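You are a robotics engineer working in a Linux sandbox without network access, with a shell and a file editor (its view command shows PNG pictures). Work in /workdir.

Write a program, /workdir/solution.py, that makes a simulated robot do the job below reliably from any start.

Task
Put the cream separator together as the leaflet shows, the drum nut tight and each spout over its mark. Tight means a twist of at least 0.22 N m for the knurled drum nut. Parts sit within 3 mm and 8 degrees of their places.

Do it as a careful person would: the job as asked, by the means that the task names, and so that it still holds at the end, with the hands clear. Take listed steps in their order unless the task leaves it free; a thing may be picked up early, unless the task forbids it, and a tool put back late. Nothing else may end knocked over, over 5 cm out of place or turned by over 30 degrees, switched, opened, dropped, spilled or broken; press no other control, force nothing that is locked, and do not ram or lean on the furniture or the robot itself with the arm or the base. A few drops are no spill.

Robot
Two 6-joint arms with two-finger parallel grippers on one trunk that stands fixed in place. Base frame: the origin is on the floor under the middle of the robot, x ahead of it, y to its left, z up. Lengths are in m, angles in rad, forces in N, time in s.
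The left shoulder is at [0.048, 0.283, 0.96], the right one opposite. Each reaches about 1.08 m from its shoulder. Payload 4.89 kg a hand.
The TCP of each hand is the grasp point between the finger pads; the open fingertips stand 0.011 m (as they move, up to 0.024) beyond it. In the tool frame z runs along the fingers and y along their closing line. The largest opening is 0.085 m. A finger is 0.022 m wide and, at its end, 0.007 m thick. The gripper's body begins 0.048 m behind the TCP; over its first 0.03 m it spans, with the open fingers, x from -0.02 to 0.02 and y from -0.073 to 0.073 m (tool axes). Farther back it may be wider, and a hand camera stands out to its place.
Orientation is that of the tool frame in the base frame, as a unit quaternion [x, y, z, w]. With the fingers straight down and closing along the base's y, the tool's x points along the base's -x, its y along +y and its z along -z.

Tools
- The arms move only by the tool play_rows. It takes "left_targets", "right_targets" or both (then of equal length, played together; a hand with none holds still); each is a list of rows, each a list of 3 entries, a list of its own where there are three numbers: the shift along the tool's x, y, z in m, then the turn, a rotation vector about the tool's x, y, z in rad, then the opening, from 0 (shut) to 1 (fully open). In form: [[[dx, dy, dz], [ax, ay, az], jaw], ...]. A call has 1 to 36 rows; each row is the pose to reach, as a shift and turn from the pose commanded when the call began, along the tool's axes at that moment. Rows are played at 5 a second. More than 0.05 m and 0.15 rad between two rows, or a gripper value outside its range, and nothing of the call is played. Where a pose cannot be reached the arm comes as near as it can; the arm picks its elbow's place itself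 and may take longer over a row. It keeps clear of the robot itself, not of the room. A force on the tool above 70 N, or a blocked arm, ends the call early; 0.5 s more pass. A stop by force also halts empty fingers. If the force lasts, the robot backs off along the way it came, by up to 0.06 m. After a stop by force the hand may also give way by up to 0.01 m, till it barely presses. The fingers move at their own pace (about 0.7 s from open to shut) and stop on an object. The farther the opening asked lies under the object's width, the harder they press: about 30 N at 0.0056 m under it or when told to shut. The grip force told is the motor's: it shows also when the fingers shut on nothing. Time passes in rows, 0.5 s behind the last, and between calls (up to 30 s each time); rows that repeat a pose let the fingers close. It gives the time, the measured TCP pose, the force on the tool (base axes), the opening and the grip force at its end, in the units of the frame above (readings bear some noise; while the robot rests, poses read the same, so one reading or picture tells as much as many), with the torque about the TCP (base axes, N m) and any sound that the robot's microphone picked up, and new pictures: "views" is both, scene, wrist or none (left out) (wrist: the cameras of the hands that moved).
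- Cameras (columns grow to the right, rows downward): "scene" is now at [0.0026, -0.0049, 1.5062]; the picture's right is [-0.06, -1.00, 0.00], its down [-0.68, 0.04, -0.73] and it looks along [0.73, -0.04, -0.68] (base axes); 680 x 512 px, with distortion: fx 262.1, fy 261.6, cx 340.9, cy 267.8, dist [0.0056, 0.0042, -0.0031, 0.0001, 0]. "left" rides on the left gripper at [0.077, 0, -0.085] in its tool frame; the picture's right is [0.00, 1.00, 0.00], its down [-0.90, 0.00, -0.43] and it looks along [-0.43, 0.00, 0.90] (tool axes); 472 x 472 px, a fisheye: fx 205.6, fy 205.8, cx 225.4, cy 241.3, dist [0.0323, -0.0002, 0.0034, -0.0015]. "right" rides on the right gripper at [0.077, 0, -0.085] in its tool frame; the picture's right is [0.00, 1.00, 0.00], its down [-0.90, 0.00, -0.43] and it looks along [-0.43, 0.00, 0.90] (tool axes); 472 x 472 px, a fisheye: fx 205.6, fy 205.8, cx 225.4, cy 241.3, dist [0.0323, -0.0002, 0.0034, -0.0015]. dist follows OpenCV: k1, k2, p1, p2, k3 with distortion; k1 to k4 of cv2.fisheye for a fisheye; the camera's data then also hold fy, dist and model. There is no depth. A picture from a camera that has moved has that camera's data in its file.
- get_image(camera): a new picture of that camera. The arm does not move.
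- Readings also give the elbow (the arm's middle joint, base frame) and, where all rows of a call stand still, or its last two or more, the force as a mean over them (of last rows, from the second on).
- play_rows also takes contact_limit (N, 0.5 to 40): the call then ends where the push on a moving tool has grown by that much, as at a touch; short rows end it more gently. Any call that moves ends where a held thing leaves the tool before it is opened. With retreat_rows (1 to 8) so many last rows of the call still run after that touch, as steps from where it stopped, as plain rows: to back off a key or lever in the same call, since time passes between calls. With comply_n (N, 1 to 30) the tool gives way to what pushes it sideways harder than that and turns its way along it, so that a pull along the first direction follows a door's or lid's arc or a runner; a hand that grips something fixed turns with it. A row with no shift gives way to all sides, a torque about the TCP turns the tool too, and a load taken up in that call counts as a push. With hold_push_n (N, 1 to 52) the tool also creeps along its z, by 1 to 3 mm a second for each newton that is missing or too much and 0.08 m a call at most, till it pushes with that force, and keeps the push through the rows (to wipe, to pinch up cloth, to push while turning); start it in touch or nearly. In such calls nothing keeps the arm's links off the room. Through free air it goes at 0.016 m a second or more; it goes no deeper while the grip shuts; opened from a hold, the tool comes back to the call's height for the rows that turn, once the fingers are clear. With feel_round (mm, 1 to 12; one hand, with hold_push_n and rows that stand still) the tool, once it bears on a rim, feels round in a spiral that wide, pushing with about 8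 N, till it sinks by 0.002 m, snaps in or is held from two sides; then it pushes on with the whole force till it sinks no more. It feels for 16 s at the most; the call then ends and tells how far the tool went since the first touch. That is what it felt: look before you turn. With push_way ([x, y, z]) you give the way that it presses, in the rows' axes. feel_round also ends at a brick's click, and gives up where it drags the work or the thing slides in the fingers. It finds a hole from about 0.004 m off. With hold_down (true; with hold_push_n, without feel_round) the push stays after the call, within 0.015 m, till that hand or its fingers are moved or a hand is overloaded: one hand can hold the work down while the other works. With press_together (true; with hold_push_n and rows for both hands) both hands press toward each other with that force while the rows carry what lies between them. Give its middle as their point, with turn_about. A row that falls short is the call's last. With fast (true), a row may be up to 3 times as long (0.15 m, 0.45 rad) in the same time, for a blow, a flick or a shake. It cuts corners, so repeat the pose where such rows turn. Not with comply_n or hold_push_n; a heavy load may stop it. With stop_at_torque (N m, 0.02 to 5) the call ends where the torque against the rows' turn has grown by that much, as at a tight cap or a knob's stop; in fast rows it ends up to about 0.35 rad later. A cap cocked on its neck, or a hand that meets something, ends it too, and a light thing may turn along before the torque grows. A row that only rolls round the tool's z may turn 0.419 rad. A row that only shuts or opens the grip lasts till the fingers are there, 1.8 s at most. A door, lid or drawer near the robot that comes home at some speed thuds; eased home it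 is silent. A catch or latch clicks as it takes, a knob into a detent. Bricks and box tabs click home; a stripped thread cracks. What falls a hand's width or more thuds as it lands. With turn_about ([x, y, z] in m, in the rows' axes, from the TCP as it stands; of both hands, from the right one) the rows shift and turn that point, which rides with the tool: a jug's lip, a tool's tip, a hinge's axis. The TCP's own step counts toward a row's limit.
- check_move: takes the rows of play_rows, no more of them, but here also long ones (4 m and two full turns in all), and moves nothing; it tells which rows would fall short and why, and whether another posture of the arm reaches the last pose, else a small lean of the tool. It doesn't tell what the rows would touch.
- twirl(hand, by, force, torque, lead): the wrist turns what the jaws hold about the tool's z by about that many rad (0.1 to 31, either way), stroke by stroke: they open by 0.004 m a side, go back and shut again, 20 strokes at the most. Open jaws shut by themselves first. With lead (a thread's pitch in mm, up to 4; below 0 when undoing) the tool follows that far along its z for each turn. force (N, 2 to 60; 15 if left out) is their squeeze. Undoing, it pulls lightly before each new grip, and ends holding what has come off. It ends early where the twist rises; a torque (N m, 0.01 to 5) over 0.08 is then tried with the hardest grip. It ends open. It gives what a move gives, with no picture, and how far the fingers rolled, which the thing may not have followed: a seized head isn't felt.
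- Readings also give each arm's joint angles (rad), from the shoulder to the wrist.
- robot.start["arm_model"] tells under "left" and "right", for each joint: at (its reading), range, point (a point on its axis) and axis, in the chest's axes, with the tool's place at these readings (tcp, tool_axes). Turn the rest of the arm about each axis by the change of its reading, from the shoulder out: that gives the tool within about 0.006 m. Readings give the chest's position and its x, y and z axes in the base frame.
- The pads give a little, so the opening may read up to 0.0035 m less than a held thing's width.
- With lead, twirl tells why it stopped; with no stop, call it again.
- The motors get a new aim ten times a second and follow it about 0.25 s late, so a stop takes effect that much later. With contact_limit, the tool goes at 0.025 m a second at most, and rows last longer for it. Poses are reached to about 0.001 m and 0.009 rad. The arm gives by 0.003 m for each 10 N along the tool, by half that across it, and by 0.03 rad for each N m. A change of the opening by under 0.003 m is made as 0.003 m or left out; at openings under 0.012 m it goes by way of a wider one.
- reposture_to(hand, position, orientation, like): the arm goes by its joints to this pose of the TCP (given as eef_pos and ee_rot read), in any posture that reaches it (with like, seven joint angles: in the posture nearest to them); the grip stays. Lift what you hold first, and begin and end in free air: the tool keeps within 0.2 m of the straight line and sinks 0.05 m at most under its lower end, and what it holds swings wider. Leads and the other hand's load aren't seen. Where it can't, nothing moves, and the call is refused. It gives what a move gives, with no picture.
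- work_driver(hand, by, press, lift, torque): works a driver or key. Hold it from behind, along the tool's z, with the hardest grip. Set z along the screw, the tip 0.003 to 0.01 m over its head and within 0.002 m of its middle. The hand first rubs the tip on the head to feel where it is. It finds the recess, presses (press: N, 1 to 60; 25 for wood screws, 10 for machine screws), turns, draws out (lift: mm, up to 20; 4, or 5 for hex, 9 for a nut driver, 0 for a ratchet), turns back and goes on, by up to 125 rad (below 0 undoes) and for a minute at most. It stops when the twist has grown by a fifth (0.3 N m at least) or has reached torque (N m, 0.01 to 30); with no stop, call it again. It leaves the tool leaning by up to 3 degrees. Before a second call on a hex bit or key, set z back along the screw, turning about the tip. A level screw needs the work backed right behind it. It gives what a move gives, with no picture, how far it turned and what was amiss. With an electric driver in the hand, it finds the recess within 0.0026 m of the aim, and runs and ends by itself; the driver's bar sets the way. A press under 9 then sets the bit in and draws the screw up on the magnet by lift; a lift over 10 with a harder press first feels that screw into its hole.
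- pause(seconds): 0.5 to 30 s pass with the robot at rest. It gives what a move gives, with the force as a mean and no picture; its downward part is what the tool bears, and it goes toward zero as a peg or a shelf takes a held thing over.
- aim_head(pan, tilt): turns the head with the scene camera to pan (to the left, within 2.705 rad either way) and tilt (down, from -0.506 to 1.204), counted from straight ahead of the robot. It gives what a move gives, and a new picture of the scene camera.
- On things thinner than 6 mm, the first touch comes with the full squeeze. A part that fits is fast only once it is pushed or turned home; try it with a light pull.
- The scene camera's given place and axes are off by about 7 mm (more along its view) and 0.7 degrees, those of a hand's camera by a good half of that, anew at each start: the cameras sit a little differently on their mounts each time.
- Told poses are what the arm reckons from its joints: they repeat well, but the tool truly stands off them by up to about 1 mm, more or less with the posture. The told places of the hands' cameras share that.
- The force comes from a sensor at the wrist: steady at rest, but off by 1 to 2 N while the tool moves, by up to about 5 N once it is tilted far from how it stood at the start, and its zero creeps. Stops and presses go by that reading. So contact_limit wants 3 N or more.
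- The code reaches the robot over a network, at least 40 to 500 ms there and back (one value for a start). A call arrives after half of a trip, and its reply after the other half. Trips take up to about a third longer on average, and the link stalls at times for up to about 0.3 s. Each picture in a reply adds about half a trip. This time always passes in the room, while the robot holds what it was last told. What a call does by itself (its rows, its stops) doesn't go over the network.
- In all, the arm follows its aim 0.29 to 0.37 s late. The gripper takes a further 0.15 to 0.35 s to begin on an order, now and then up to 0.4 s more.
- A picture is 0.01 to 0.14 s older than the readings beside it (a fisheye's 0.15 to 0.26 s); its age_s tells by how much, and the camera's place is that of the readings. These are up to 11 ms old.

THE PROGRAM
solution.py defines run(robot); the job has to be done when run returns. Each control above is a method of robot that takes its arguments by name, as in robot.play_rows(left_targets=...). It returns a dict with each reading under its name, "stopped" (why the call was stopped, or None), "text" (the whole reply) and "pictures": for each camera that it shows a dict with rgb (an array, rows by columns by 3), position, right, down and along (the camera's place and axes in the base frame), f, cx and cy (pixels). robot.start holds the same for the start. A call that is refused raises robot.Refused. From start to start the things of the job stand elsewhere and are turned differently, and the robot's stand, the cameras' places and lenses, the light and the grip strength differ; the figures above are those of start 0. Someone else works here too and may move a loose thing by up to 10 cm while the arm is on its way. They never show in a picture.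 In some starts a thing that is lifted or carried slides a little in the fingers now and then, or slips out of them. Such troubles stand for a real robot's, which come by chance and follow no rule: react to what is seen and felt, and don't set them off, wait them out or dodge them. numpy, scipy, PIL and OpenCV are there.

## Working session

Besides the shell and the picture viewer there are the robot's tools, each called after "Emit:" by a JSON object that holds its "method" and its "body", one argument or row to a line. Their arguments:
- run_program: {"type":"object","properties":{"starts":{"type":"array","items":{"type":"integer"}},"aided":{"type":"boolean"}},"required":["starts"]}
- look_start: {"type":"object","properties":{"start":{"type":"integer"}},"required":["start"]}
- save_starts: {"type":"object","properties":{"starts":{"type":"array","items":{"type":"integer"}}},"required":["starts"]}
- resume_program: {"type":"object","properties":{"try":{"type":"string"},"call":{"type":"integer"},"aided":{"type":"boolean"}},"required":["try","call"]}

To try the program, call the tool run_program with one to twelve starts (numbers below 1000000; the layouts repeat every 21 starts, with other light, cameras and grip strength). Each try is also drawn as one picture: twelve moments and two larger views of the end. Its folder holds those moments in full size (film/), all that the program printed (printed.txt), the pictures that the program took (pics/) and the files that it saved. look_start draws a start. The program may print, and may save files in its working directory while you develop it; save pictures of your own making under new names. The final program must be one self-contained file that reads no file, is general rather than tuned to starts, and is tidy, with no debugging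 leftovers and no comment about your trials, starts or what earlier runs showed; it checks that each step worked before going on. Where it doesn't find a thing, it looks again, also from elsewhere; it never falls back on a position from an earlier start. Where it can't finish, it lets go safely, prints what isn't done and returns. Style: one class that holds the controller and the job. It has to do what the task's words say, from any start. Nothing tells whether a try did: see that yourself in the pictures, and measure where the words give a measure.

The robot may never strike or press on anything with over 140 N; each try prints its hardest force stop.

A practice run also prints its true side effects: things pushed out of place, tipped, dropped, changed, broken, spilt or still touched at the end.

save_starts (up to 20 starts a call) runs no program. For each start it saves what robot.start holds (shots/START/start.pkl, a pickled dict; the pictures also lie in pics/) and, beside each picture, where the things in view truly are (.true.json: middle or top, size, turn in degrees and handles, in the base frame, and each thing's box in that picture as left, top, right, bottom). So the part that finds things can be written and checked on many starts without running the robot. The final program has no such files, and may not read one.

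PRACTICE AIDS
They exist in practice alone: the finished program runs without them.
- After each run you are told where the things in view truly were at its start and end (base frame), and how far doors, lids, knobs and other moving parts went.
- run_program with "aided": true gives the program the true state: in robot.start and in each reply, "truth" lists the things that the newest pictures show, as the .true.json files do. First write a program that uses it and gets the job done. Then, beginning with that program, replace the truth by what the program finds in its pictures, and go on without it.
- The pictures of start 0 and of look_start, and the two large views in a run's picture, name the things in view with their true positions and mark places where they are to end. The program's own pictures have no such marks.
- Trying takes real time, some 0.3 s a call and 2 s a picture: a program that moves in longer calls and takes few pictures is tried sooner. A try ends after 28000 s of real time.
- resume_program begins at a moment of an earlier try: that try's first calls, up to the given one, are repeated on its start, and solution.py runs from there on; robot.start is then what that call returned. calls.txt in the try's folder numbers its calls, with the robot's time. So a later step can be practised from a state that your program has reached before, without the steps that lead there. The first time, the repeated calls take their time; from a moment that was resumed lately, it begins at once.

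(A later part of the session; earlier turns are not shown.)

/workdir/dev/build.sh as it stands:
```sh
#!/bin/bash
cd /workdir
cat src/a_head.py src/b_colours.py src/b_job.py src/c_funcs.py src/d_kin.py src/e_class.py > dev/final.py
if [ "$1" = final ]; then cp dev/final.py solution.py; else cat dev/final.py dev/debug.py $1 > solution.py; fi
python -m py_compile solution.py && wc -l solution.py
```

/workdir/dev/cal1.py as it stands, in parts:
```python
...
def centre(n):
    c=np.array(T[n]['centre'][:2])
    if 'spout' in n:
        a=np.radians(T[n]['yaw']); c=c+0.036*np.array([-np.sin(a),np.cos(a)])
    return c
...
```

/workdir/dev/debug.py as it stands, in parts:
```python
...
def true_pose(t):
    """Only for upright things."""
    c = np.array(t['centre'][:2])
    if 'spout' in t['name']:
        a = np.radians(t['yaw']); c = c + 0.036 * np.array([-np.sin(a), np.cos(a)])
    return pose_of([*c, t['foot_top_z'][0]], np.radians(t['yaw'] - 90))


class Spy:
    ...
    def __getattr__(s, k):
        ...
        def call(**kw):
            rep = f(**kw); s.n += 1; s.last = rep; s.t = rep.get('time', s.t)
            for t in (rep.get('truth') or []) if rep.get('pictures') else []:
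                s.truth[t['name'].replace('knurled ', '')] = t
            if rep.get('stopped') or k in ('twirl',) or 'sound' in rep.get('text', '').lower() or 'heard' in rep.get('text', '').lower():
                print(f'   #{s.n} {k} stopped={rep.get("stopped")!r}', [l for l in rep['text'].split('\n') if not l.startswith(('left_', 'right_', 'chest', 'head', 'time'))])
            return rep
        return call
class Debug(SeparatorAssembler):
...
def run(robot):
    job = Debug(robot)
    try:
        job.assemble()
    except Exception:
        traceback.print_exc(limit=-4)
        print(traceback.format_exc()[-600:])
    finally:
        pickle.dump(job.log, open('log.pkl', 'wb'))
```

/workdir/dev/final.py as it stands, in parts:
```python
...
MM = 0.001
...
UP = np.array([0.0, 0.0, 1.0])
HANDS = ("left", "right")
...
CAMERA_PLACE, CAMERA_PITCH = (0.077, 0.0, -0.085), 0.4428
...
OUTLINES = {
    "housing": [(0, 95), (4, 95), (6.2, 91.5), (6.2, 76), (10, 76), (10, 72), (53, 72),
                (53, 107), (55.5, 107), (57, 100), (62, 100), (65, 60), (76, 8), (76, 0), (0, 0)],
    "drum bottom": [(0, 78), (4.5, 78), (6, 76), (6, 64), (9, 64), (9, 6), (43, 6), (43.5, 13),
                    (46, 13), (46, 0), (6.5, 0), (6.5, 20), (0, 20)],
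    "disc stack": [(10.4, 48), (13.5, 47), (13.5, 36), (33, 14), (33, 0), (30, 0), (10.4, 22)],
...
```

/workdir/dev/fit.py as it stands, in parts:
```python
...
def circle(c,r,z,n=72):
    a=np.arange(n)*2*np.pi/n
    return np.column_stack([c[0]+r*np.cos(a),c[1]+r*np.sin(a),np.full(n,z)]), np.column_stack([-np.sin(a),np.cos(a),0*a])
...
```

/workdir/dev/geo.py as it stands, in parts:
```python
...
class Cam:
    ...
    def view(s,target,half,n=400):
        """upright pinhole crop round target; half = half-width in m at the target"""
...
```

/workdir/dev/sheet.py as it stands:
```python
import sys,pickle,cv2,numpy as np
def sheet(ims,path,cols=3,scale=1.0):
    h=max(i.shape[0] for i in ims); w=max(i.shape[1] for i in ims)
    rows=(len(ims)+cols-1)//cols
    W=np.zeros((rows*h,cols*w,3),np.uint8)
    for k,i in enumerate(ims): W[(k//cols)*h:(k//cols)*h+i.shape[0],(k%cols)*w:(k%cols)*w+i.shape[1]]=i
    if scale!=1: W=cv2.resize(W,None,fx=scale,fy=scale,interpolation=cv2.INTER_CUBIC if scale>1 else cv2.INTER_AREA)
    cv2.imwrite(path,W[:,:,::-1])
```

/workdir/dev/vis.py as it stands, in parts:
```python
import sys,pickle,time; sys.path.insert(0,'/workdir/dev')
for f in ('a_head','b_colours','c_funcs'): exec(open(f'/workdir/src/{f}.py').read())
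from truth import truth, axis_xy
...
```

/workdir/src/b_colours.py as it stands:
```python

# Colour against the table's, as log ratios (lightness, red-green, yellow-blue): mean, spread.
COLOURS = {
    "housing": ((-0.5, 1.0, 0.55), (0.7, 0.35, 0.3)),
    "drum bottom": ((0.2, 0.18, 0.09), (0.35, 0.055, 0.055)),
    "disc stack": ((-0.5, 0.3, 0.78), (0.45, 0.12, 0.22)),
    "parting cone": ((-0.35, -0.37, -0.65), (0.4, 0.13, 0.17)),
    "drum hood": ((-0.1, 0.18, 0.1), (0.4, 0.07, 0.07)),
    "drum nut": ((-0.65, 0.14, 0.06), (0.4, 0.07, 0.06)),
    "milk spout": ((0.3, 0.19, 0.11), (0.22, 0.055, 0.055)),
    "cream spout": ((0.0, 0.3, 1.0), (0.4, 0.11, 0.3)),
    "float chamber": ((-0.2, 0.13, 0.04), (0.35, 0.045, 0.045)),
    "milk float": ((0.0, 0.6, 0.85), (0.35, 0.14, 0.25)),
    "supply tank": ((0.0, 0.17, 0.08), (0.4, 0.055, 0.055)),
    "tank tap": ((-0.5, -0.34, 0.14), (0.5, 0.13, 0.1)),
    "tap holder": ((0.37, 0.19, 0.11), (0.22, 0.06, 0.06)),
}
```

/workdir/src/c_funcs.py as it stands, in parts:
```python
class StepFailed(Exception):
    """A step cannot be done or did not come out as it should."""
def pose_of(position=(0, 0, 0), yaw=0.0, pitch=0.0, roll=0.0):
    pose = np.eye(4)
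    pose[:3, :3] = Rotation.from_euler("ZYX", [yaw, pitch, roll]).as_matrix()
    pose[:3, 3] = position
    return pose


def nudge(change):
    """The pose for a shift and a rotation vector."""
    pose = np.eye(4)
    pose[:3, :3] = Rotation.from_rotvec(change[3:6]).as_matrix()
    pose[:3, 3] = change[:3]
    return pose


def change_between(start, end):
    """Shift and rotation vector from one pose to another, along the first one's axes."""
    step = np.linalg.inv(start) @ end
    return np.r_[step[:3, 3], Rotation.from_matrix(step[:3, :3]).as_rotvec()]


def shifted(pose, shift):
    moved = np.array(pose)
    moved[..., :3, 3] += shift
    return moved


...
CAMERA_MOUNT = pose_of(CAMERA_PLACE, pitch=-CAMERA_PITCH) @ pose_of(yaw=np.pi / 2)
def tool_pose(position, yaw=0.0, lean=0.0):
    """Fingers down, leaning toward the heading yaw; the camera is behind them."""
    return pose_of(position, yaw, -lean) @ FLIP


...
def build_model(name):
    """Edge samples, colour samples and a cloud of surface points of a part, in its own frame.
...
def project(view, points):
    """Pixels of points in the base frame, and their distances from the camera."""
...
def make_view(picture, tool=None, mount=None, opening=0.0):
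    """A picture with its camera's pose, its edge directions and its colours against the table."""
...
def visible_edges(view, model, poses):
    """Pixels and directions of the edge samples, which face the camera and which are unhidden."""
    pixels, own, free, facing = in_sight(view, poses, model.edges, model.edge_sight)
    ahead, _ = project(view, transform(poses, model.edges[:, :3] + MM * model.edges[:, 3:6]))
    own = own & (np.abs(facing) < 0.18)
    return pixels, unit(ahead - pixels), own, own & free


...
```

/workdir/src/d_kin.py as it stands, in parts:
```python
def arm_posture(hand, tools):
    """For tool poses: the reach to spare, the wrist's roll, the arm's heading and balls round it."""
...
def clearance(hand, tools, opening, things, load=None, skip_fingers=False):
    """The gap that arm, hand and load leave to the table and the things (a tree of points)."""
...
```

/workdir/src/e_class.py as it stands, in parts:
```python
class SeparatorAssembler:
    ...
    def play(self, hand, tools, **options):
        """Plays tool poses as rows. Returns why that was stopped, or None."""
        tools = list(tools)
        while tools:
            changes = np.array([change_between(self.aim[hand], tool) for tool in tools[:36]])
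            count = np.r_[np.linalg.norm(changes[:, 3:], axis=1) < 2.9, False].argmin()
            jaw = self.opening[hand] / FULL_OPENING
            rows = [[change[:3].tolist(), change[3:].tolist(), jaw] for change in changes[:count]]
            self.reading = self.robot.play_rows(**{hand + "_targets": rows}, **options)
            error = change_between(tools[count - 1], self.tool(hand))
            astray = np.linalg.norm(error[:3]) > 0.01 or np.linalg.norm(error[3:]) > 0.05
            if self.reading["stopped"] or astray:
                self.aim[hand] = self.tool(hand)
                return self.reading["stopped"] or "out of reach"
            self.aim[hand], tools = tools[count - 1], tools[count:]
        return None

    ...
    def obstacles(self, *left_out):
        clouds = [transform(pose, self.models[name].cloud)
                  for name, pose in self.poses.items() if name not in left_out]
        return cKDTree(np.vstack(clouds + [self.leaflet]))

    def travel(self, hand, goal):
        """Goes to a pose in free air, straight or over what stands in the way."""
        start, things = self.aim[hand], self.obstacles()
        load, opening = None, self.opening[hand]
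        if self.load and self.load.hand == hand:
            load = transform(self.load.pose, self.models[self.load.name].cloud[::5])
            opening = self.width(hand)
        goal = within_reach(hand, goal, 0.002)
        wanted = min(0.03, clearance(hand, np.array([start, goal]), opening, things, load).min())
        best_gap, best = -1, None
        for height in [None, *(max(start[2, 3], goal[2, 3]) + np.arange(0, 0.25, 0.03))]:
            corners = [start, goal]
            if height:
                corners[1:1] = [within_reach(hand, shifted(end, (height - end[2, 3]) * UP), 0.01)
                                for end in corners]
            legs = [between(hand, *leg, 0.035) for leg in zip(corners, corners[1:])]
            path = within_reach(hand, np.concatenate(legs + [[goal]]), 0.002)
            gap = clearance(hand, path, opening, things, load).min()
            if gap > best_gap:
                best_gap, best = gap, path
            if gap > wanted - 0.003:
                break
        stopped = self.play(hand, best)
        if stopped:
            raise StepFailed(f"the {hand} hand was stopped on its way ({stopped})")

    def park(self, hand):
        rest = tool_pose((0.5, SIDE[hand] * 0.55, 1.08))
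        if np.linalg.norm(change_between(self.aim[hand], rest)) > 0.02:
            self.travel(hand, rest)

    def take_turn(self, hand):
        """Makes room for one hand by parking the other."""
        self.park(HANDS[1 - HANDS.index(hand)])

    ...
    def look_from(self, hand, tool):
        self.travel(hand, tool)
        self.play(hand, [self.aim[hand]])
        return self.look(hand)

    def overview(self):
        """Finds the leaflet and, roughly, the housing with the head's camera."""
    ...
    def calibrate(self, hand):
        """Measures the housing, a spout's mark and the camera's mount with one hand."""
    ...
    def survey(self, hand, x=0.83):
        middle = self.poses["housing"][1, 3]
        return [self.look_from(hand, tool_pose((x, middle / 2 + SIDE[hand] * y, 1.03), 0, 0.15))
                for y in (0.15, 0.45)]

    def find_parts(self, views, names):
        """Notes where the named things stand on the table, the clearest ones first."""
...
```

```bash
cd /workdir && cut -c1-330 runs/007_start1/printed.txt | head -120
```

```text
#15 t=37 cal left [ 1.4 -2.5 -0.6 -5.9 -4.1 -3.7] [800.   0. 740.] {'milk spout': np.float64(129.5)}
#34 t=75 cal right [-0.6  0.8  2.4 -3.7 -0.8  0.4] [800.6  -0.2 740. ] {'milk spout': np.float64(129.5), 'cream spout': np.float64(229.5)}
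#40 t=84 plan drum bottom left value 1.76 lean 0 [-47.4 199.5   0. ] tilt 0.0 yaw 0 true [-47.6 200.2   0. ] tilt 0 yaw -86.0 0.5s
#46 t=107   guarded False off goal [0.1 0.1 0.5] F [ 0.4 -0.3  0.1]
#47 t=108   jaw 0 -> 20.1 grip 41.2 F [ 0.3 -0.5 -0.2]
#49 t=110   load drum bottom 0.29 moved [-0.7 -0.1 -0.5 -0.1 10.1 -0.2] at [-48.9 199.3  29.8] tilt 0.7 yaw 0 true [-48.6 200.2  29. ] tilt 0 yaw -86.0
#51 t=114   load drum bottom 0.40 moved [  1.   -0.    0.    0.1 -14.9   0.1] at [ -1.1   0.1 115.2] tilt 0.9 yaw -22 true [ -1.6   0.2 114. ] tilt 1 yaw -106.0
#53 t=116   load drum bottom 0.40 moved [ 0.2  0.  -0.1 -0.3 -2.4  0.9] at [-0.5  0.6 99.9] tilt 0.3 yaw -23 true [-0.6  0.2 99. ] tilt 0 yaw -106.0
   #55 play_rows stopped="stopped in row 10 (left hand): the force on the tool changed by as much as was asked; the commanded pose now lies on the row's line, as far along as the tool got" ["left joints allow a turn about the tool's z of: [2.967, -2.967]", "stopped in row 10 (left hand): the force on the tool changed by as much 
#55 t=121   guarded True off goal [ 0.1  0.1 29.7] F [-0.3 -0.9  0.2]
#56 t=121   load drum bottom 0.39 moved [-0.9  0.1 -0.4  2.  19.4 -0.6] at [-1.1  0.2 91.1] tilt 1.3 yaw -23 true [-0.6  0.2 90. ] tilt 0 yaw -106.0
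#57 t=123   jaw 32 -> 31.9 grip 0.0 F [-0.1 -0.5 -0.1]
#59 t=125 PUT drum bottom true [-0.6  0.2 90. ] tilt 0 yaw -106.0
#59 t=125 plan disc stack left value 0.85 lean 0 [-97.1  82.3   0. ] tilt 0.0 yaw 0 true [-97.6  82.2   0. ] tilt 0 yaw -217.0 0.4s
#64 t=134   guarded False off goal [ 0.3 -0.3 -0. ] F [ 0.1 -0.8 -0.5]
#65 t=136   jaw 0 -> 27.6 grip 41.6 F [ 0.6 -0.8 -0.5]
#67 t=138   load disc stack 0.29 moved [-0.2 -0.3 -0.1 -3.  -5.1  0.8] at [-98.2  82.1  29.9] tilt 0.3 yaw -0 true [-98.6  82.2  30. ] tilt 0 yaw -217.0
#69 t=142   load disc stack 0.25 moved [-1.  -0.   0.9  4.4  8.1 -1.3] at [ -0.7  -0.1 159.1] tilt 0.5 yaw -7 true [ -0.6   0.2 160. ] tilt 0 yaw -224.0
#71 t=144   load disc stack 0.25 moved [ 0.4  0.1 -0.3 -0.5 -7.8  0.5] at [ -1.    0.  145.6] tilt 0.4 yaw -7 true [ -1.6   0.2 146. ] tilt 0 yaw -224.0
   #74 play_rows stopped="stopped in row 5 (left hand): the force on the tool changed by as much as was asked; the commanded pose now lies on the row's line, as far along as the tool got" ["left joints allow a turn about the tool's z of: [2.967, -2.967]", "stopped in row 5 (left hand): the force on the tool changed by as much as
#74 t=156   guarded True off goal [-0.1 -0.2 14.6] F [ 0.2 -0.6  0.3]
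#75 t=156   load disc stack 0.18 moved [-0.6  0.1  1.8 -1.  10.8  0. ] at [-0.3  0.3 79.7] tilt 0.4 yaw -7 true [-0.6  0.2 82. ] tilt 1 yaw -213.0
#76 t=158   jaw 41 -> 40.9 grip 0.0 F [-0.2 -0.2 -0.3]
#78 t=160 PUT disc stack true [-0.6  0.2 82. ] tilt 0 yaw -214.0
#78 t=160 plan parting cone left value 1.16 lean 0 [-142.9  497.3    0. ] tilt 0.0 yaw 0 true [-142.6  498.2    0. ] tilt 0 yaw 36.0 0.3s
#83 t=172   guarded False off goal [2.1 0.5 0.9] F [ 0.  -0.2 -0.3]
#84 t=174   jaw 0 -> 31.9 grip 41.9 F [ 0.1 -0.3  0.3]
#86 t=176   load parting cone 0.29 moved [  -3.9   -0.1    7.9    0.1 -151.9   -0.2] at [-131.6  500.7   22.1] tilt 8.6 yaw -0 true [-142.6  498.2   30. ] tilt 0 yaw 36.0
#88 t=183   load parting cone 0.34 moved [  2.4   0.2  -4.7  -0.8 143.9  -0. ] at [-10.6  -1.6 165.7] tilt 8.5 yaw -0 true [ -8.6  -0.8 159. ] tilt 9 yaw 27.0
#90 t=185   load parting cone 0.28 moved [-1.2 -0.1  0.3 -0.7 35.  -0. ] at [ -1.3   0.2 145.1] tilt 2.2 yaw -0 true [ -0.6   0.2 145. ] tilt 1 yaw 28.0
   #92 play_rows stopped="stopped in row 34 (left hand): the force on the tool changed by as much as was asked; the commanded pose now lies on the row's line, as far along as the tool got" ["left joints allow a turn about the tool's z of: [3.665, -2.443]", "stopped in row 34 (left hand): the force on the tool changed by as much 
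#92 t=194   guarded True off goal [0.4 0.2 5.3] F [ 0.  -0.1  0.8]
#93 t=194   load parting cone 0.25 moved [  3.2  -0.3  -3.   -3.5 -62.   -0.2] at [-0.4  0.6 99.2] tilt 3.5 yaw -0 true [-0.6  0.2 96. ] tilt 1 yaw 28.0
#94 t=196   jaw 48 -> 48.0 grip 0.1 F [ 0.  -0.3  0.1]
#96 t=198 PUT parting cone true [-0.6  0.2 97. ] tilt 0 yaw 27.0
#96 t=198 plan drum hood left value 0.81 lean 16 [136.4  74.    0. ] tilt 0.0 yaw -0 true [135.4  73.2   0. ] tilt 0 yaw 72.0 0.8s
#101 t=208   guarded False off goal [-0.  -0.4 -0.4] F [ 0.1 -0.6 -0.1]
#102 t=211   jaw 0 -> 41.5 grip 41.2 F [ 0.2 -0.6 -0.6]
#104 t=213   load drum hood 0.24 moved [-0.9 -0.5  0.3 -1.6 18.5  1.6] at [135.6  73.1  29.4] tilt 1.2 yaw -0 true [135.4  73.2  30. ] tilt 0 yaw 72.0
#106 t=218   load drum hood 0.35 moved [-0.2 -0.   0.2 -0.8  5.1  0.9] at [ -0.9  -0.2 159.3] tilt 0.5 yaw 30 true [ -1.6   0.2 159. ] tilt 1 yaw -258.0
#108 t=220   load drum hood 0.34 moved [ 0.1 -0.  -0.2 -0.8 -2.   0.2] at [ -0.2  -0.3 145. ] tilt 0.3 yaw 30 true [ -0.6   0.2 144. ] tilt 1 yaw -258.0
   #111 play_rows stopped="stopped in row 5 (left hand): the force on the tool changed by as much as was asked; the commanded pose now lies on the row's line, as far along as the tool got" ["left joints allow a turn about the tool's z of: [3.665, -2.269]", "stopped in row 5 (left hand): the force on the tool changed by as much a
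#111 t=231   guarded True off goal [ 0.2 -0.2 14.9] F [ 0.  -0.3  0. ]
#112 t=231   load drum hood 0.25 moved [  0.7  -0.   -0.3   0.9 -14.2   0.3] at [-0.1 -0.1 82.1] tilt 1.0 yaw 30 true [-1.6 -0.8 81. ] tilt 1 yaw -258.0
#113 t=234   jaw 56 -> 56.1 grip 0.0 F [-0.3 -0.3 -0.1]
#115 t=236 PUT drum hood true [-0.6  0.2 82. ] tilt 0 yaw -258.0
#115 t=236 plan drum nut right value 1.03 lean 0 [-178.1  274.6    0. ] tilt 0.0 yaw -0 true [-177.6  275.2    0. ] tilt 0 yaw 18.0 0.3s
#121 t=254   guarded False off goal [-1.8  1.9  2.3] F [0.7 0.  0.3]
#122 t=256   jaw 0 -> 36.0 grip 42.0 F [0.7 0.1 0.6]
#124 t=258   load drum nut 0.29 moved [ -3.2   1.4   5.9  -2.9 -64.6  -0.5] at [-175.1  279.6   24.7] tilt 3.7 yaw -0 true [-179.6  277.2   30. ] tilt 0 yaw 19.0
#126 t=265   load drum nut 0.38 moved [ 0.3  0.9 -3.  -3.  65.7 -0.3] at [ -1.6   4.6 179.3] tilt 4.0 yaw -105 true [ -2.6   6.2 181. ] tilt 4 yaw -86.0
#128 t=267   load drum nut 0.44 moved [  1.6   0.    0.2   1.6 -60.7  -0.3] at [ -0.6   1.6 160.7] tilt 3.5 yaw -105 true [ -2.6   4.2 164. ] tilt 0 yaw -86.0
   #130 play_rows stopped="stopped in row 10 (right hand): the force on the tool changed by as much as was asked; the commanded pose now lies on the row's line, as far along as the tool got" ["right joints allow a turn about the tool's z of: [1.571, -4.363]", "stopped in row 10 (right hand): the force on the tool changed by as m
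#130 t=271   guarded True off goal [-0.6  2.1 24.3] F [ 0.5 -0.5  0.7]
#131 t=271   load drum nut 0.41 moved [ -2.3   0.1  -0.4   0.3 108.4   0. ] at [ -1.    3.1 151.7] tilt 6.1 yaw -105 true [ -2.6   4.2 153. ] tilt 3 yaw -86.0
   #132 twirl stopped='the grip shut on nothing' ['fingers rolled: 1.047', 'strokes: 1', 'stopped: the grip shut on nothing']
time: 291.5
left_eef_pos: [0.5027, 0.5512, 1.0809]
left_ee_rot: [0.003, 1.0, -0.001, -0.001]
left_contact_force: [0.1, -0.3, 0.1]
left_mean force: [-0.07, -0.4, -0.22]
left_wrist_torque: [0.02, -0.01, 0.01]
left_gripper_width: 0.0561
left_grasp_force: 0.1
left_joint angles: [-0.583, -0.106, 0.0, 1.829, 1.721, 1.571, -0.588]
left_elbow: [0.0259, 0.3893, 1.383]
right_eef_pos: [0.7996, 0.0021, 0.9292]
right_ee_rot: [-0.502, 0.864, 0.033, -0.004]
right_contact_force: [1.3, 0.0, 0.3]
right_mean force: [1.17, -0.12, 0.32]
right_wrist_torque: [0.0, 0.18, 0.0]
right_gripper_width: 0.0
right_grasp_force: 29.5
right_joint angles: [0.342, 0.976, 0.0, 0.66, 1.616, 1.508, -0.71]
right_elbow: [0.3891, -0.2951, 1.1981]
chest position: [-0.0001, -0.0001, 0.9599]
chest axes: [[1.0, 0.0, 0.0], [0.0, 1.0, 0.0], [0.0, 0.0, 1.0]]
head pan, tilt: [0.002, 0.719]
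fingers rolled: 1.047
strokes: 1
stopped: the grip shut on nothing
#133 t=294   jaw 50 -> 50.5 grip 0.1 F [ 1.2 -0.2  0.2]
#135 t=296 PUT drum nut true [-31.6  20.2  92. ] tilt 48 yaw -170.0
#135 t=296 plan milk spout left value 1.57 lean 0 [-128.6 -139.7    0. ] tilt 0.0 yaw -132 true [-129.5 -140.     0. ] tilt 0 yaw -132.0 0.0s
#141 t=314   guarded False off goal [-1.7  0.5  1.3] F [ 0.4 -0.5 -0.4]
#142 t=316   jaw 0 -> 22.0 grip 41.6 F [ 0.9 -0.4  0.2]
#144 t=318   load milk spout 0.25 moved [  -3.7    0.1    7.4    0.4 -141.6   -1.7] at [-125.3 -133.8   33.7] tilt 8.0 yaw -132 true [-130.1 -138.4   29. ] tilt 0 yaw -133.0
   #145 play_rows stopped='stopped in row 11 (left hand): the force on the tool passed its limit at 73 N (the readings are from after the stop); the commanded pose is now the measured one' ["left joints allow a turn about the tool's z of: [3.491, -2.618]", 'stops so far: 1, the hardest at 73 N', 'stopped in row 11 (left hand): t
Traceback (most recent call last):
  File "solution.py", line 926, in assemble
    self.put()
    ~~~~~~~~^^
  File "solution.py", line 1005, in put
    r = super().put(*a, **k)
  File "solution.py", line 889, in put
    self.travel(hand, shifted(seat, (depth + 0.02) * UP) @ np.linalg.inv(load.pose))
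    ~~~~~~~~~~~^^^^^^^^^^^^^^^^^^^^^^^^^^^^^^^^^^^^^^^^^^^^^^^^^^^^^^^^^^^^^^^^^^^^^
  File "solution.py", line 713, in travel
    raise StepFailed(f"the {hand} hand was stopped on its way ({stopped})")
<run_path>.StepFailed: the left hand was stopped on its way (stopped in row 11 (left hand): the force on the tool passed its limit at 73 N (the readings are from after the stop); the commanded pose is now the measured one)
", line 1005, in put
    r = super().put(*a, **k)
  File "solution.py", line 889, in put
    self.travel(hand, shifted(seat, (depth + 0.02) * UP) @ np.linalg.inv(load.pose))
    ~~~~~~~~~~~^^^^^^^^^^^^^^^^^^^^^^^^^^^^^^^^^^^^^^^^^^^^^^^^^^^^^^^^^^^^^^^^^^^^^
  File "solution.py", line 713, in travel
    raise StepFailed(f"the {hand} hand was stopped on its way ({stopped})")
<run_path>.StepFailed: the left hand was stopped on its way (stopped in row 11 (left hand): the force on the tool passed its limit at 73 N (the readings are from after the stop); the commanded pose is now the measured one)
```

View /workdir/runs/007_start1/film.png

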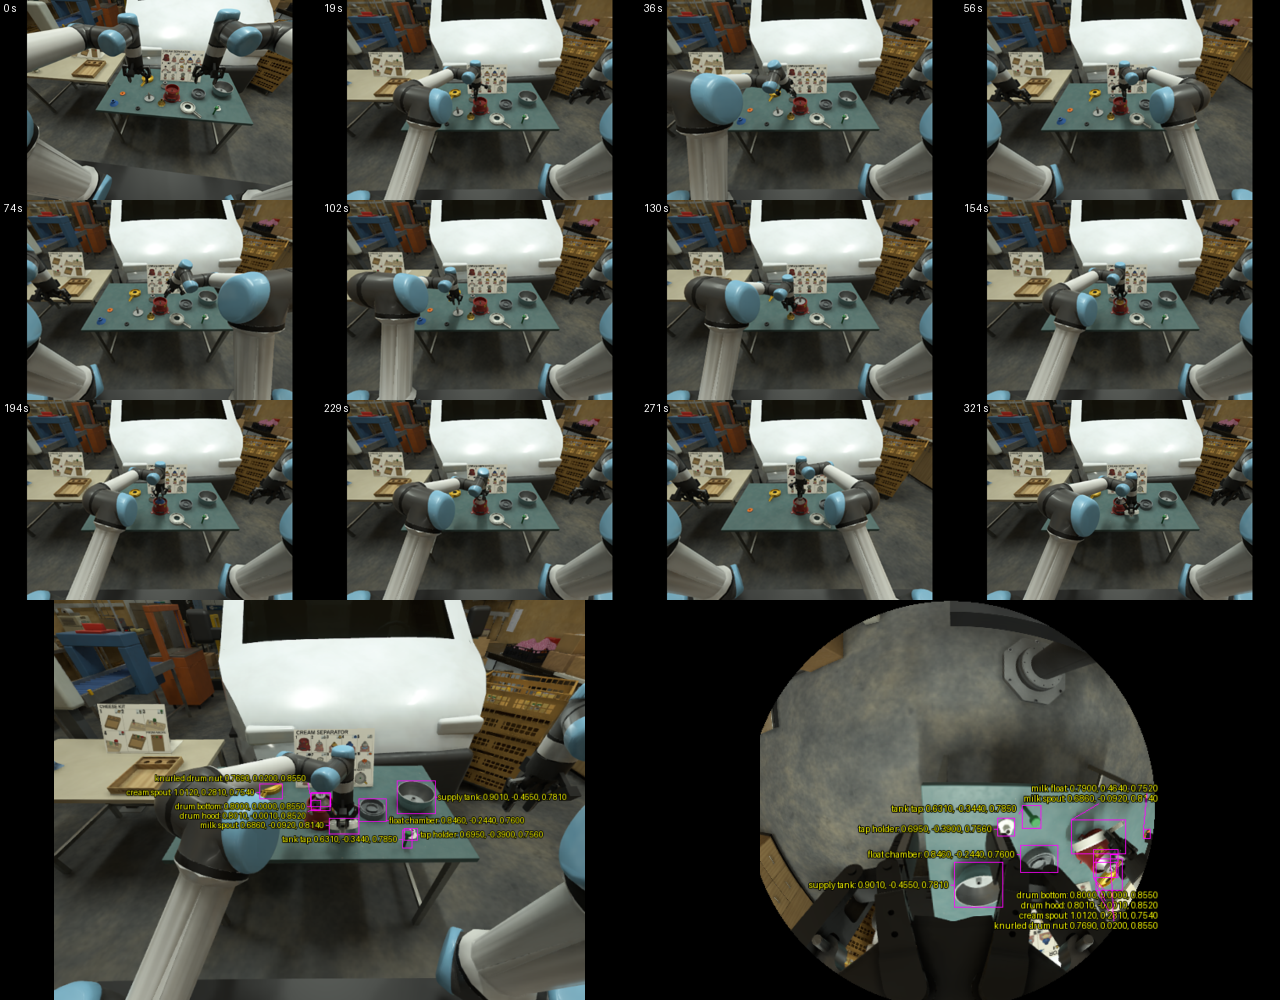

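```bash
cd /workdir && cat > dev/lg.py <<'EOF'
import sys,pickle,time,os; sys.path.insert(0,'/workdir/dev')
exec(''.join(open(f'/workdir/src/{f}.py').read() for f in ('a_head','b_colours','b_job','c_funcs','d_kin')))
from sheet import sheet
np.set_printoptions(precision=2,suppress=True,linewidth=200)
class Lazy(dict):
    def __missing__(s,k): s[k]=build_model(k); return s[k]
M=Lazy()
def load(run): return pickle.load(open(f'/workdir/runs/{run}/log.pkl','rb'))
def V(e): return make_view(e['pic'],e['tool'],e['mount'],e['width'])
def tp(e,name):
    for t in e['truth'] or []:
        if t['name'].endswith(name):
            c=np.array(t['centre'][:2])
            if 'spout' in name:
                a=np.radians(t['yaw']); c=c+0.036*np.array([-np.sin(a),np.cos(a)])
            return pose_of([*c,t['foot_top_z'][0]],np.radians(t['yaw']-90))
def crop(view,items,centre,half=70,k=3,label='',dots=True):
    c=np.round(project(view,centre[None])[0][0]).astype(int)
    A=np.array([[k,0,-(c[0]-half)*k+(k-1)/2],[0,k,-(c[1]-half)*k+(k-1)/2]],float)
    im=cv2.warpAffine(np.clip(view.rgb,0,255).astype(np.uint8),A,(int(2*half*k),int(2*half*k)),flags=cv2.INTER_CUBIC)
    for j,(m,pose) in enumerate(items):
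        px,d,own,seen=visible_edges(view,m,pose)
        for q in px[seen]@A[:,:2].T+A[:,2]: cv2.circle(im,(int(q[0]*16),int(q[1]*16)),18,[(255,0,255),(0,255,0),(255,255,0)][j%3],-1,cv2.LINE_AA,4)
    cv2.putText(im,label,(4,14),0,0.5,(255,255,255),1,cv2.LINE_AA)
    return im
EOF
cat > dev/t5.py <<'EOF'
exec(open('dev/lg.py').read())
L=load('007_start1'); ims=[]
for e in L:
    if e['load'] and e['n'] in (49,53,67,71,86,90,104,108,124,128,131,144):
        v=V(e); n=e['load']['name']; p=e['tool']@e['after']
        ims.append(crop(v,[(M[n],p)],p[:3,3]+[0,0,M[n].height/2],half=85 if 'spout' not in n else 170,k=2.2 if 'spout' not in n else 1.1,label=f"{e['n']} {n}"))
sheet(ims,'pics/a.png',4)
EOF
OMP_NUM_THREADS=1 python dev/t5.py
```

```text
(no output)
```

View /workdir/pics/a.png

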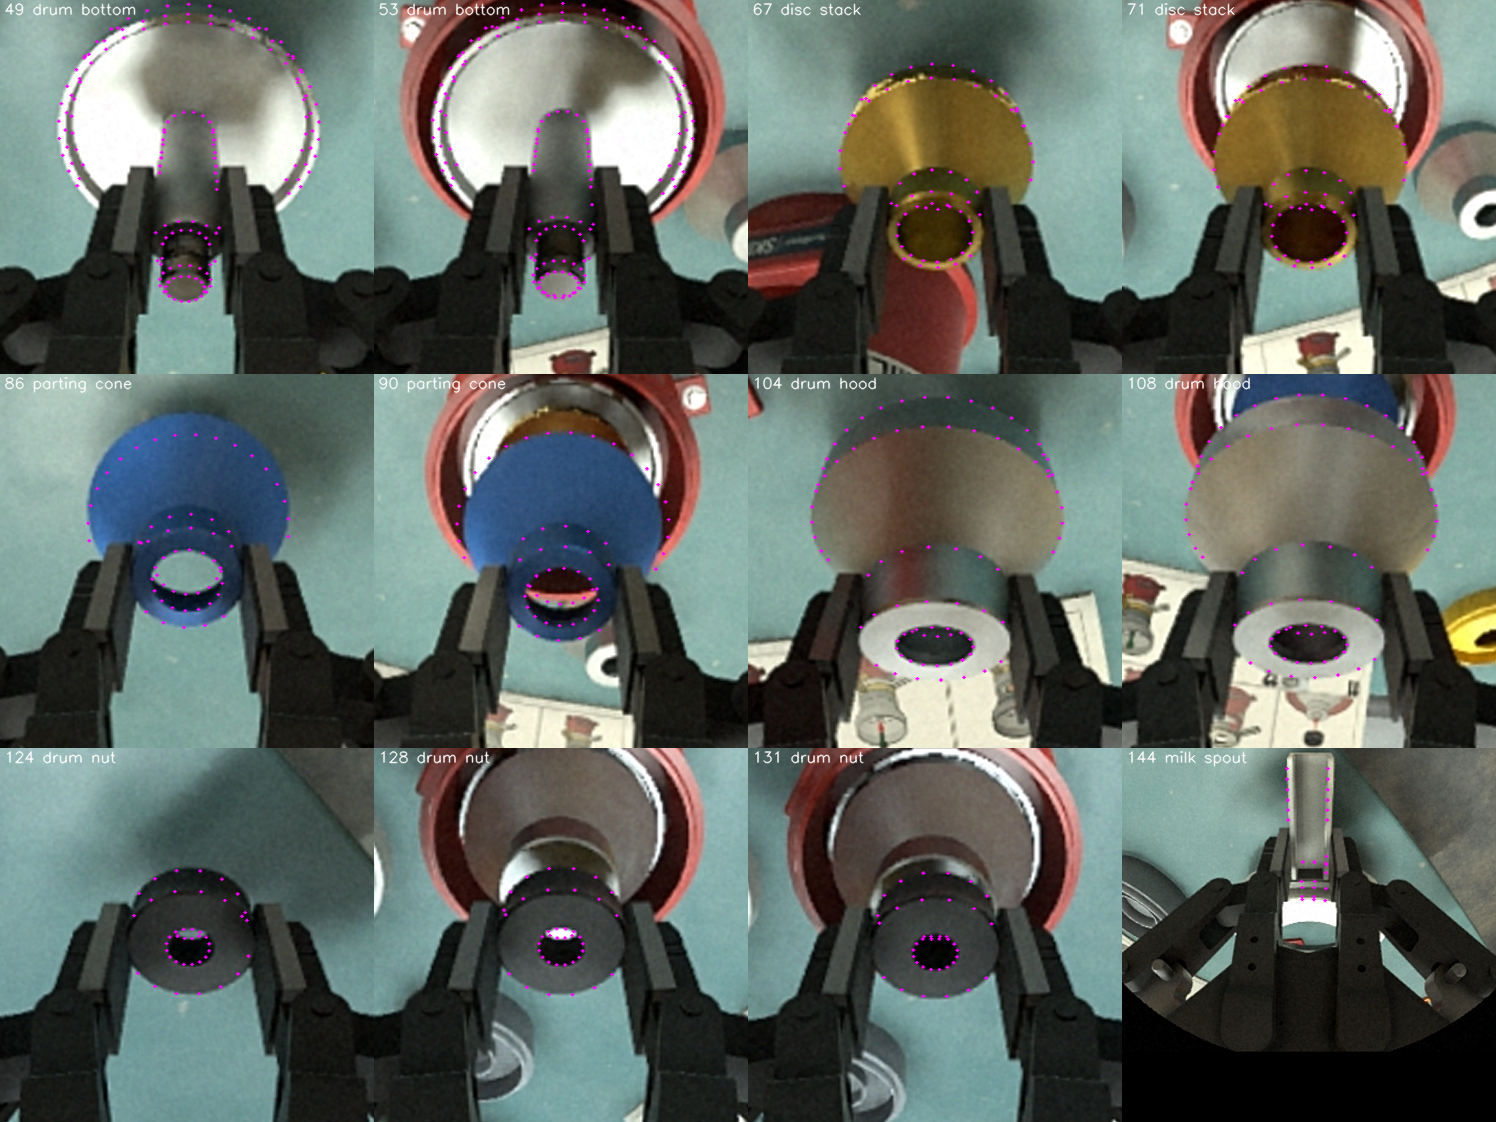

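```bash
cd /workdir && python - <<'EOF'
s=open('src/e_class.py').read()
s=s.replace('''            error = change_between(tools[count - 1], self.tool(hand))
            astray = np.linalg.norm(error[:3]) > 0.01 or np.linalg.norm(error[3:]) > 0.05
            if self.reading["stopped"] or astray:
                self.aim[hand] = self.tool(hand)
                return self.reading["stopped"] or "out of reach"
            self.aim[hand], tools = tools[count - 1], tools[count:]
''','''            if self.reading["stopped"]:
                self.aim[hand] = self.tool(hand)
                return self.reading["stopped"]
            self.aim[hand], tools = tools[count - 1], tools[count:]
''')
s=s.replace('''        stopped = self.play(hand, best)
        if stopped:
            raise StepFailed(f"the {hand} hand was stopped on its way ({stopped})")
''','''        stopped = self.play(hand, best)
        if stopped:
            raise StepFailed(f"the {hand} hand was stopped on its way ({stopped})")
        self.aim[hand] = goal @ nudge(0.7 * change_between(goal, self.tool(hand)))
''')
s=s.replace("wanted = min(0.03, clearance(hand, np.array([start, goal]), opening, things, load).min())",
"wanted = np.clip(clearance(hand, np.array([start, goal]), opening, things, load).min(), 0.01, 0.03)")
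open('src/e_class.py','w').write(s)
s=open('dev/debug.py').read()
s=s.replace("""stopped={rep.get("stopped")!r}', [l for l in rep['text'].split('\\n') if not l.startswith(('left_', 'right_', 'chest', 'head', 'time'))])""",
"""', [l[:170] for l in rep['text'].split('\\n') if not l.startswith(('left', 'right', 'chest', 'head', 'time', 'stops so')) and 'as much as was asked' not in l])""")
s=s.replace("        traceback.print_exc(limit=-4)\n","")
s=s.replace("print(traceback.format_exc()[-600:])","print(traceback.format_exc()[-500:])")
open('dev/debug.py','w').write(s)
EOF
cat > dev/explore1.py <<'EOF'


def cam_tool(target, dist, yaw, pitch):
    tool = tool_pose(target, yaw, pitch - CAMERA_PITCH)
    camera = tool @ CAMERA_MOUNT
    return shifted(tool, tool[:3, 3] - camera[:3, 3] - dist * camera[:3, 2])


def assemble(s):
    s.overview()
    views = []
    for hand in HANDS:
        s.take_turn(hand); s.calibrate(hand); views += s.survey(hand)
    s.find_parts(views, [name for name in OUTLINES if name != "housing"])
    things = s.obstacles()
    for hand in HANDS:
        s.take_turn(hand)
        for name in OUTLINES:
            P = s.poses[name]; m = s.models[name]
            if name != 'housing' and (P[1, 3] > s.poses['housing'][1, 3]) != (hand == 'left'): continue
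            for pitch, want in ((0.1, 0), (0.5, 0.8), (0.5, -0.8), (0.85, 0), (1.1, 0.5), (1.1, -0.5), (1.3, 0)):
                best = None
                for dist in np.arange(0.11, 0.22, 0.01):
                    yaws = np.arange(-1.8, 1.81, 0.2)
                    T = np.array([cam_tool(P[:3, 3] + m.height * 0.6 * UP, dist, y, pitch) for y in yaws])
                    ok = (clearance(hand, T, 0.085, things) > 0.018) & (arm_posture(hand, T).slack > 0.005) & (np.abs(arm_posture(hand, T).roll) < 2.6)
                    if ok.any() and dist > m.radius * 1.8:
                        best = T[np.where(ok, np.abs(yaws - want), 9).argmin()]; break
                if best is not None:
                    s.look_from(hand, best); s.log[-1]['part'] = name; s.log[-1]['why'] = 'close'
    for hand in HANDS: s.park(hand)


Debug.assemble = assemble
EOF
dev/build.sh dev/explore1.py
```

```text
1050 solution.py
```

Emit:
{"method": "run_program", "body": {
  "starts": [2,17],
  "aided": true
}}

```text
start 2: the program ran to its end; ended at 562 s after 332 calls; force stops 0; side effects: none; picture: runs/008_start2/film.png
truly, at the start (base frame, m): drum bottom middle [0.655, 0.0, 0.779], turned 84.0 degrees; disc stack middle [0.738, 0.194, 0.764], turned 133.0 degrees; parting cone middle [0.772, 0.326, 0.758], turned -76.0 degrees; drum hood middle [0.941, 0.017, 0.77], turned 25.0 degrees; milk spout middle [0.667, -0.215, 0.754], turned 31.0 degrees; cream spout middle [0.992, 0.319, 0.754], turned 83.0 degrees; float chamber middle [0.865, -0.144, 0.76], turned -94.0 degrees; milk float middle [0.632, 0.411, 0.752], turned -119.0 degrees; supply tank middle [0.931, -0.373, 0.781], turned -113.0 degrees; tank tap middle [0.748, -0.536, 0.785],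 turned -91.0 degrees; knurled drum nut middle [0.834, 0.502, 0.747], turned 77.0 degrees; tap holder middle [0.695, -0.39, 0.756], turned -90.0 degrees
truly, at the end (base frame, m): drum bottom middle [0.642, 0.083, 0.779], turned 84.0 degrees; disc stack middle [0.738, 0.194, 0.764], turned 133.0 degrees; parting cone middle [0.772, 0.326, 0.758], turned -76.0 degrees; drum hood middle [0.941, 0.017, 0.77], turned 25.0 degrees; milk spout middle [0.667, -0.215, 0.754], turned 31.0 degrees; cream spout middle [0.992, 0.319, 0.754], turned 83.0 degrees; float chamber middle [0.865, -0.144, 0.76], turned -94.0 degrees; milk float middle [0.632, 0.411, 0.752], turned -119.0 degrees; supply tank middle [0.931, -0.373, 0.781], turned -113.0 degrees; tank tap middle [0.748, -0.536, 0.785], turned -91.0 degrees; knurled drum nut middle [0.834, 0.502, 0.747], turned 77.0 degrees; tap holder middle [0.695, -0.39, 0.756], turned -90.0 degrees
#15 t=36 cal left [ 0.6  0.   2.6 -2.5  3.7  2. ] [800.4   0.4 740. ] {'milk spout': np.float64(131.0)}
#34 t=73 cal right [ 6.9 -3.5 -2.8 -4.5  3.6  1.9] [800.5  -1.1 740. ] {'milk spout': np.float64(131.0), 'cream spout': np.float64(231.0)}

start 17: the program ran to its end; ended at 635 s after 330 calls; force stops 0; side effects: none; picture: runs/008_start17/film.png
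truly, at the start (base frame, m): drum bottom middle [0.642, 0.057, 0.779], turned 75.0 degrees; disc stack middle [0.647, 0.267, 0.764], turned -33.0 degrees; parting cone middle [0.652, 0.387, 0.758], turned 18.0 degrees; drum hood middle [0.809, 0.174, 0.77], turned 140.0 degrees; milk spout middle [0.713, -0.234, 0.754], turned -97.0 degrees; cream spout middle [1.064, 0.293, 0.754], turned 161.0 degrees; float chamber middle [0.919, -0.119, 0.76], turned 167.0 degrees; milk float middle [0.746, 0.404, 0.752], turned -109.0 degrees; supply tank middle [0.969, -0.427, 0.781], turned -115.0 degrees; tank tap middle [0.799, -0.423, 0.785], turned 71.0 degrees; knurled drum nut middle [0.919, 0.417, 0.747], turned -98.0 degrees; tap holder middle [0.695, -0.39, 0.756], turned -90.0 degrees
truly, at the end (base frame, m): drum bottom middle [0.642, 0.057, 0.779], turned 75.0 degrees; disc stack middle [0.647, 0.267, 0.764], turned -33.0 degrees; parting cone middle [0.652, 0.387, 0.758], turned 18.0 degrees; drum hood middle [0.809, 0.174, 0.77], turned 140.0 degrees; milk spout middle [0.713, -0.234, 0.754], turned -97.0 degrees; cream spout middle [1.064, 0.293, 0.754], turned 161.0 degrees; float chamber middle [0.919, -0.119, 0.76], turned 167.0 degrees; milk float middle [0.746, 0.404, 0.752], turned -109.0 degrees; supply tank middle [0.969, -0.427, 0.781], turned -115.0 degrees; tank tap middle [0.799, -0.423, 0.785], turned 71.0 degrees; knurled drum nut middle [0.919, 0.417, 0.747], turned -98.0 degrees; tap holder middle [0.695, -0.39, 0.756], turned -90.0 degrees
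#15 t=39 cal left [-1.4 -5.4  2.9  2.7 -0.7  0.3] [799.8   0.1 740. ] {'milk spout': np.float64(129.5)}
#34 t=80 cal right [ 2.6  2.4 -8.2  2.6 -2.8 -1.1] [800.1   0.1 740. ] {'milk spout': np.float64(129.5), 'cream spout': np.float64(229.5)}
```

```bash
cd /workdir && cat > dev/t5.py <<'EOF'
exec(open('dev/lg.py').read())
names=sys.argv[2].split(','); dots=sys.argv[3]=='1'
ims=[]
for run in sys.argv[1].split(','):
  L=load(run)
  for name in names:
    E=[e for e in L if e.get('part','').endswith(name)]
    E=[E[k] for k in map(int,sys.argv[4].split(',')) if k<len(E)]
    for e in E:
        n=e['part']; v=V(e); p=tp(e,n) if n!='housing' else e['housing'][e['hand']]
        if p is None: p=e['poses'][n]
        c=p[:3,3]+[0,0,M[n].height/2]; d=np.linalg.norm(c-v.camera[:3,3])
        half=206*max(M[n].radius,M[n].height/2)*1.35/d
        if len(sys.argv)>5: c=p[:3,3]+[0,0,float(sys.argv[5])*MM]; half=206*float(sys.argv[6])*MM/np.linalg.norm(c-v.camera[:3,3])
        ims.append(crop(v,[(M[n],p)] if dots else [],c,half=half,k=185/half,label=f"{e['n']} {n}"))
sheet(ims,'pics/a.png',4)
EOF
OMP_NUM_THREADS=1 python dev/t5.py 008_start2,008_start17 housing 0 0,1,2,3,7,8 86 18
```

```text
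(no output)
```

View /workdir/pics/a.png

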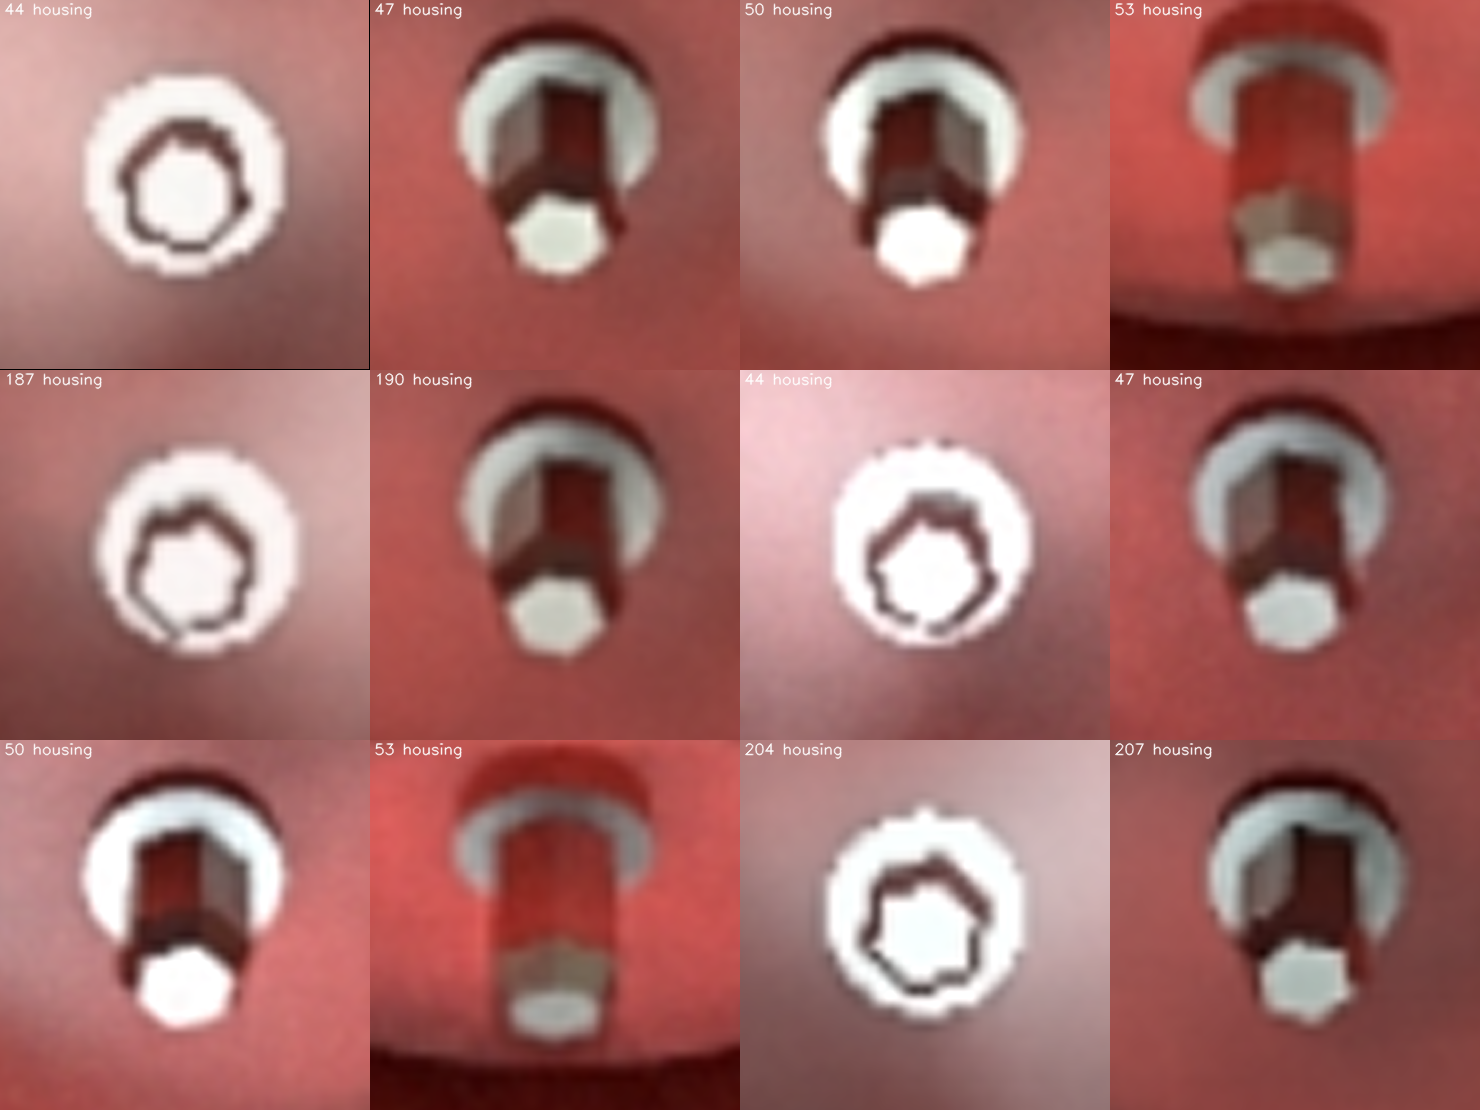

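```bash
cd /workdir && OMP_NUM_THREADS=1 python dev/t5.py 008_start17 bottom,stack,cone,hood 1 0,3,4,6
```

```text
(no output)
```

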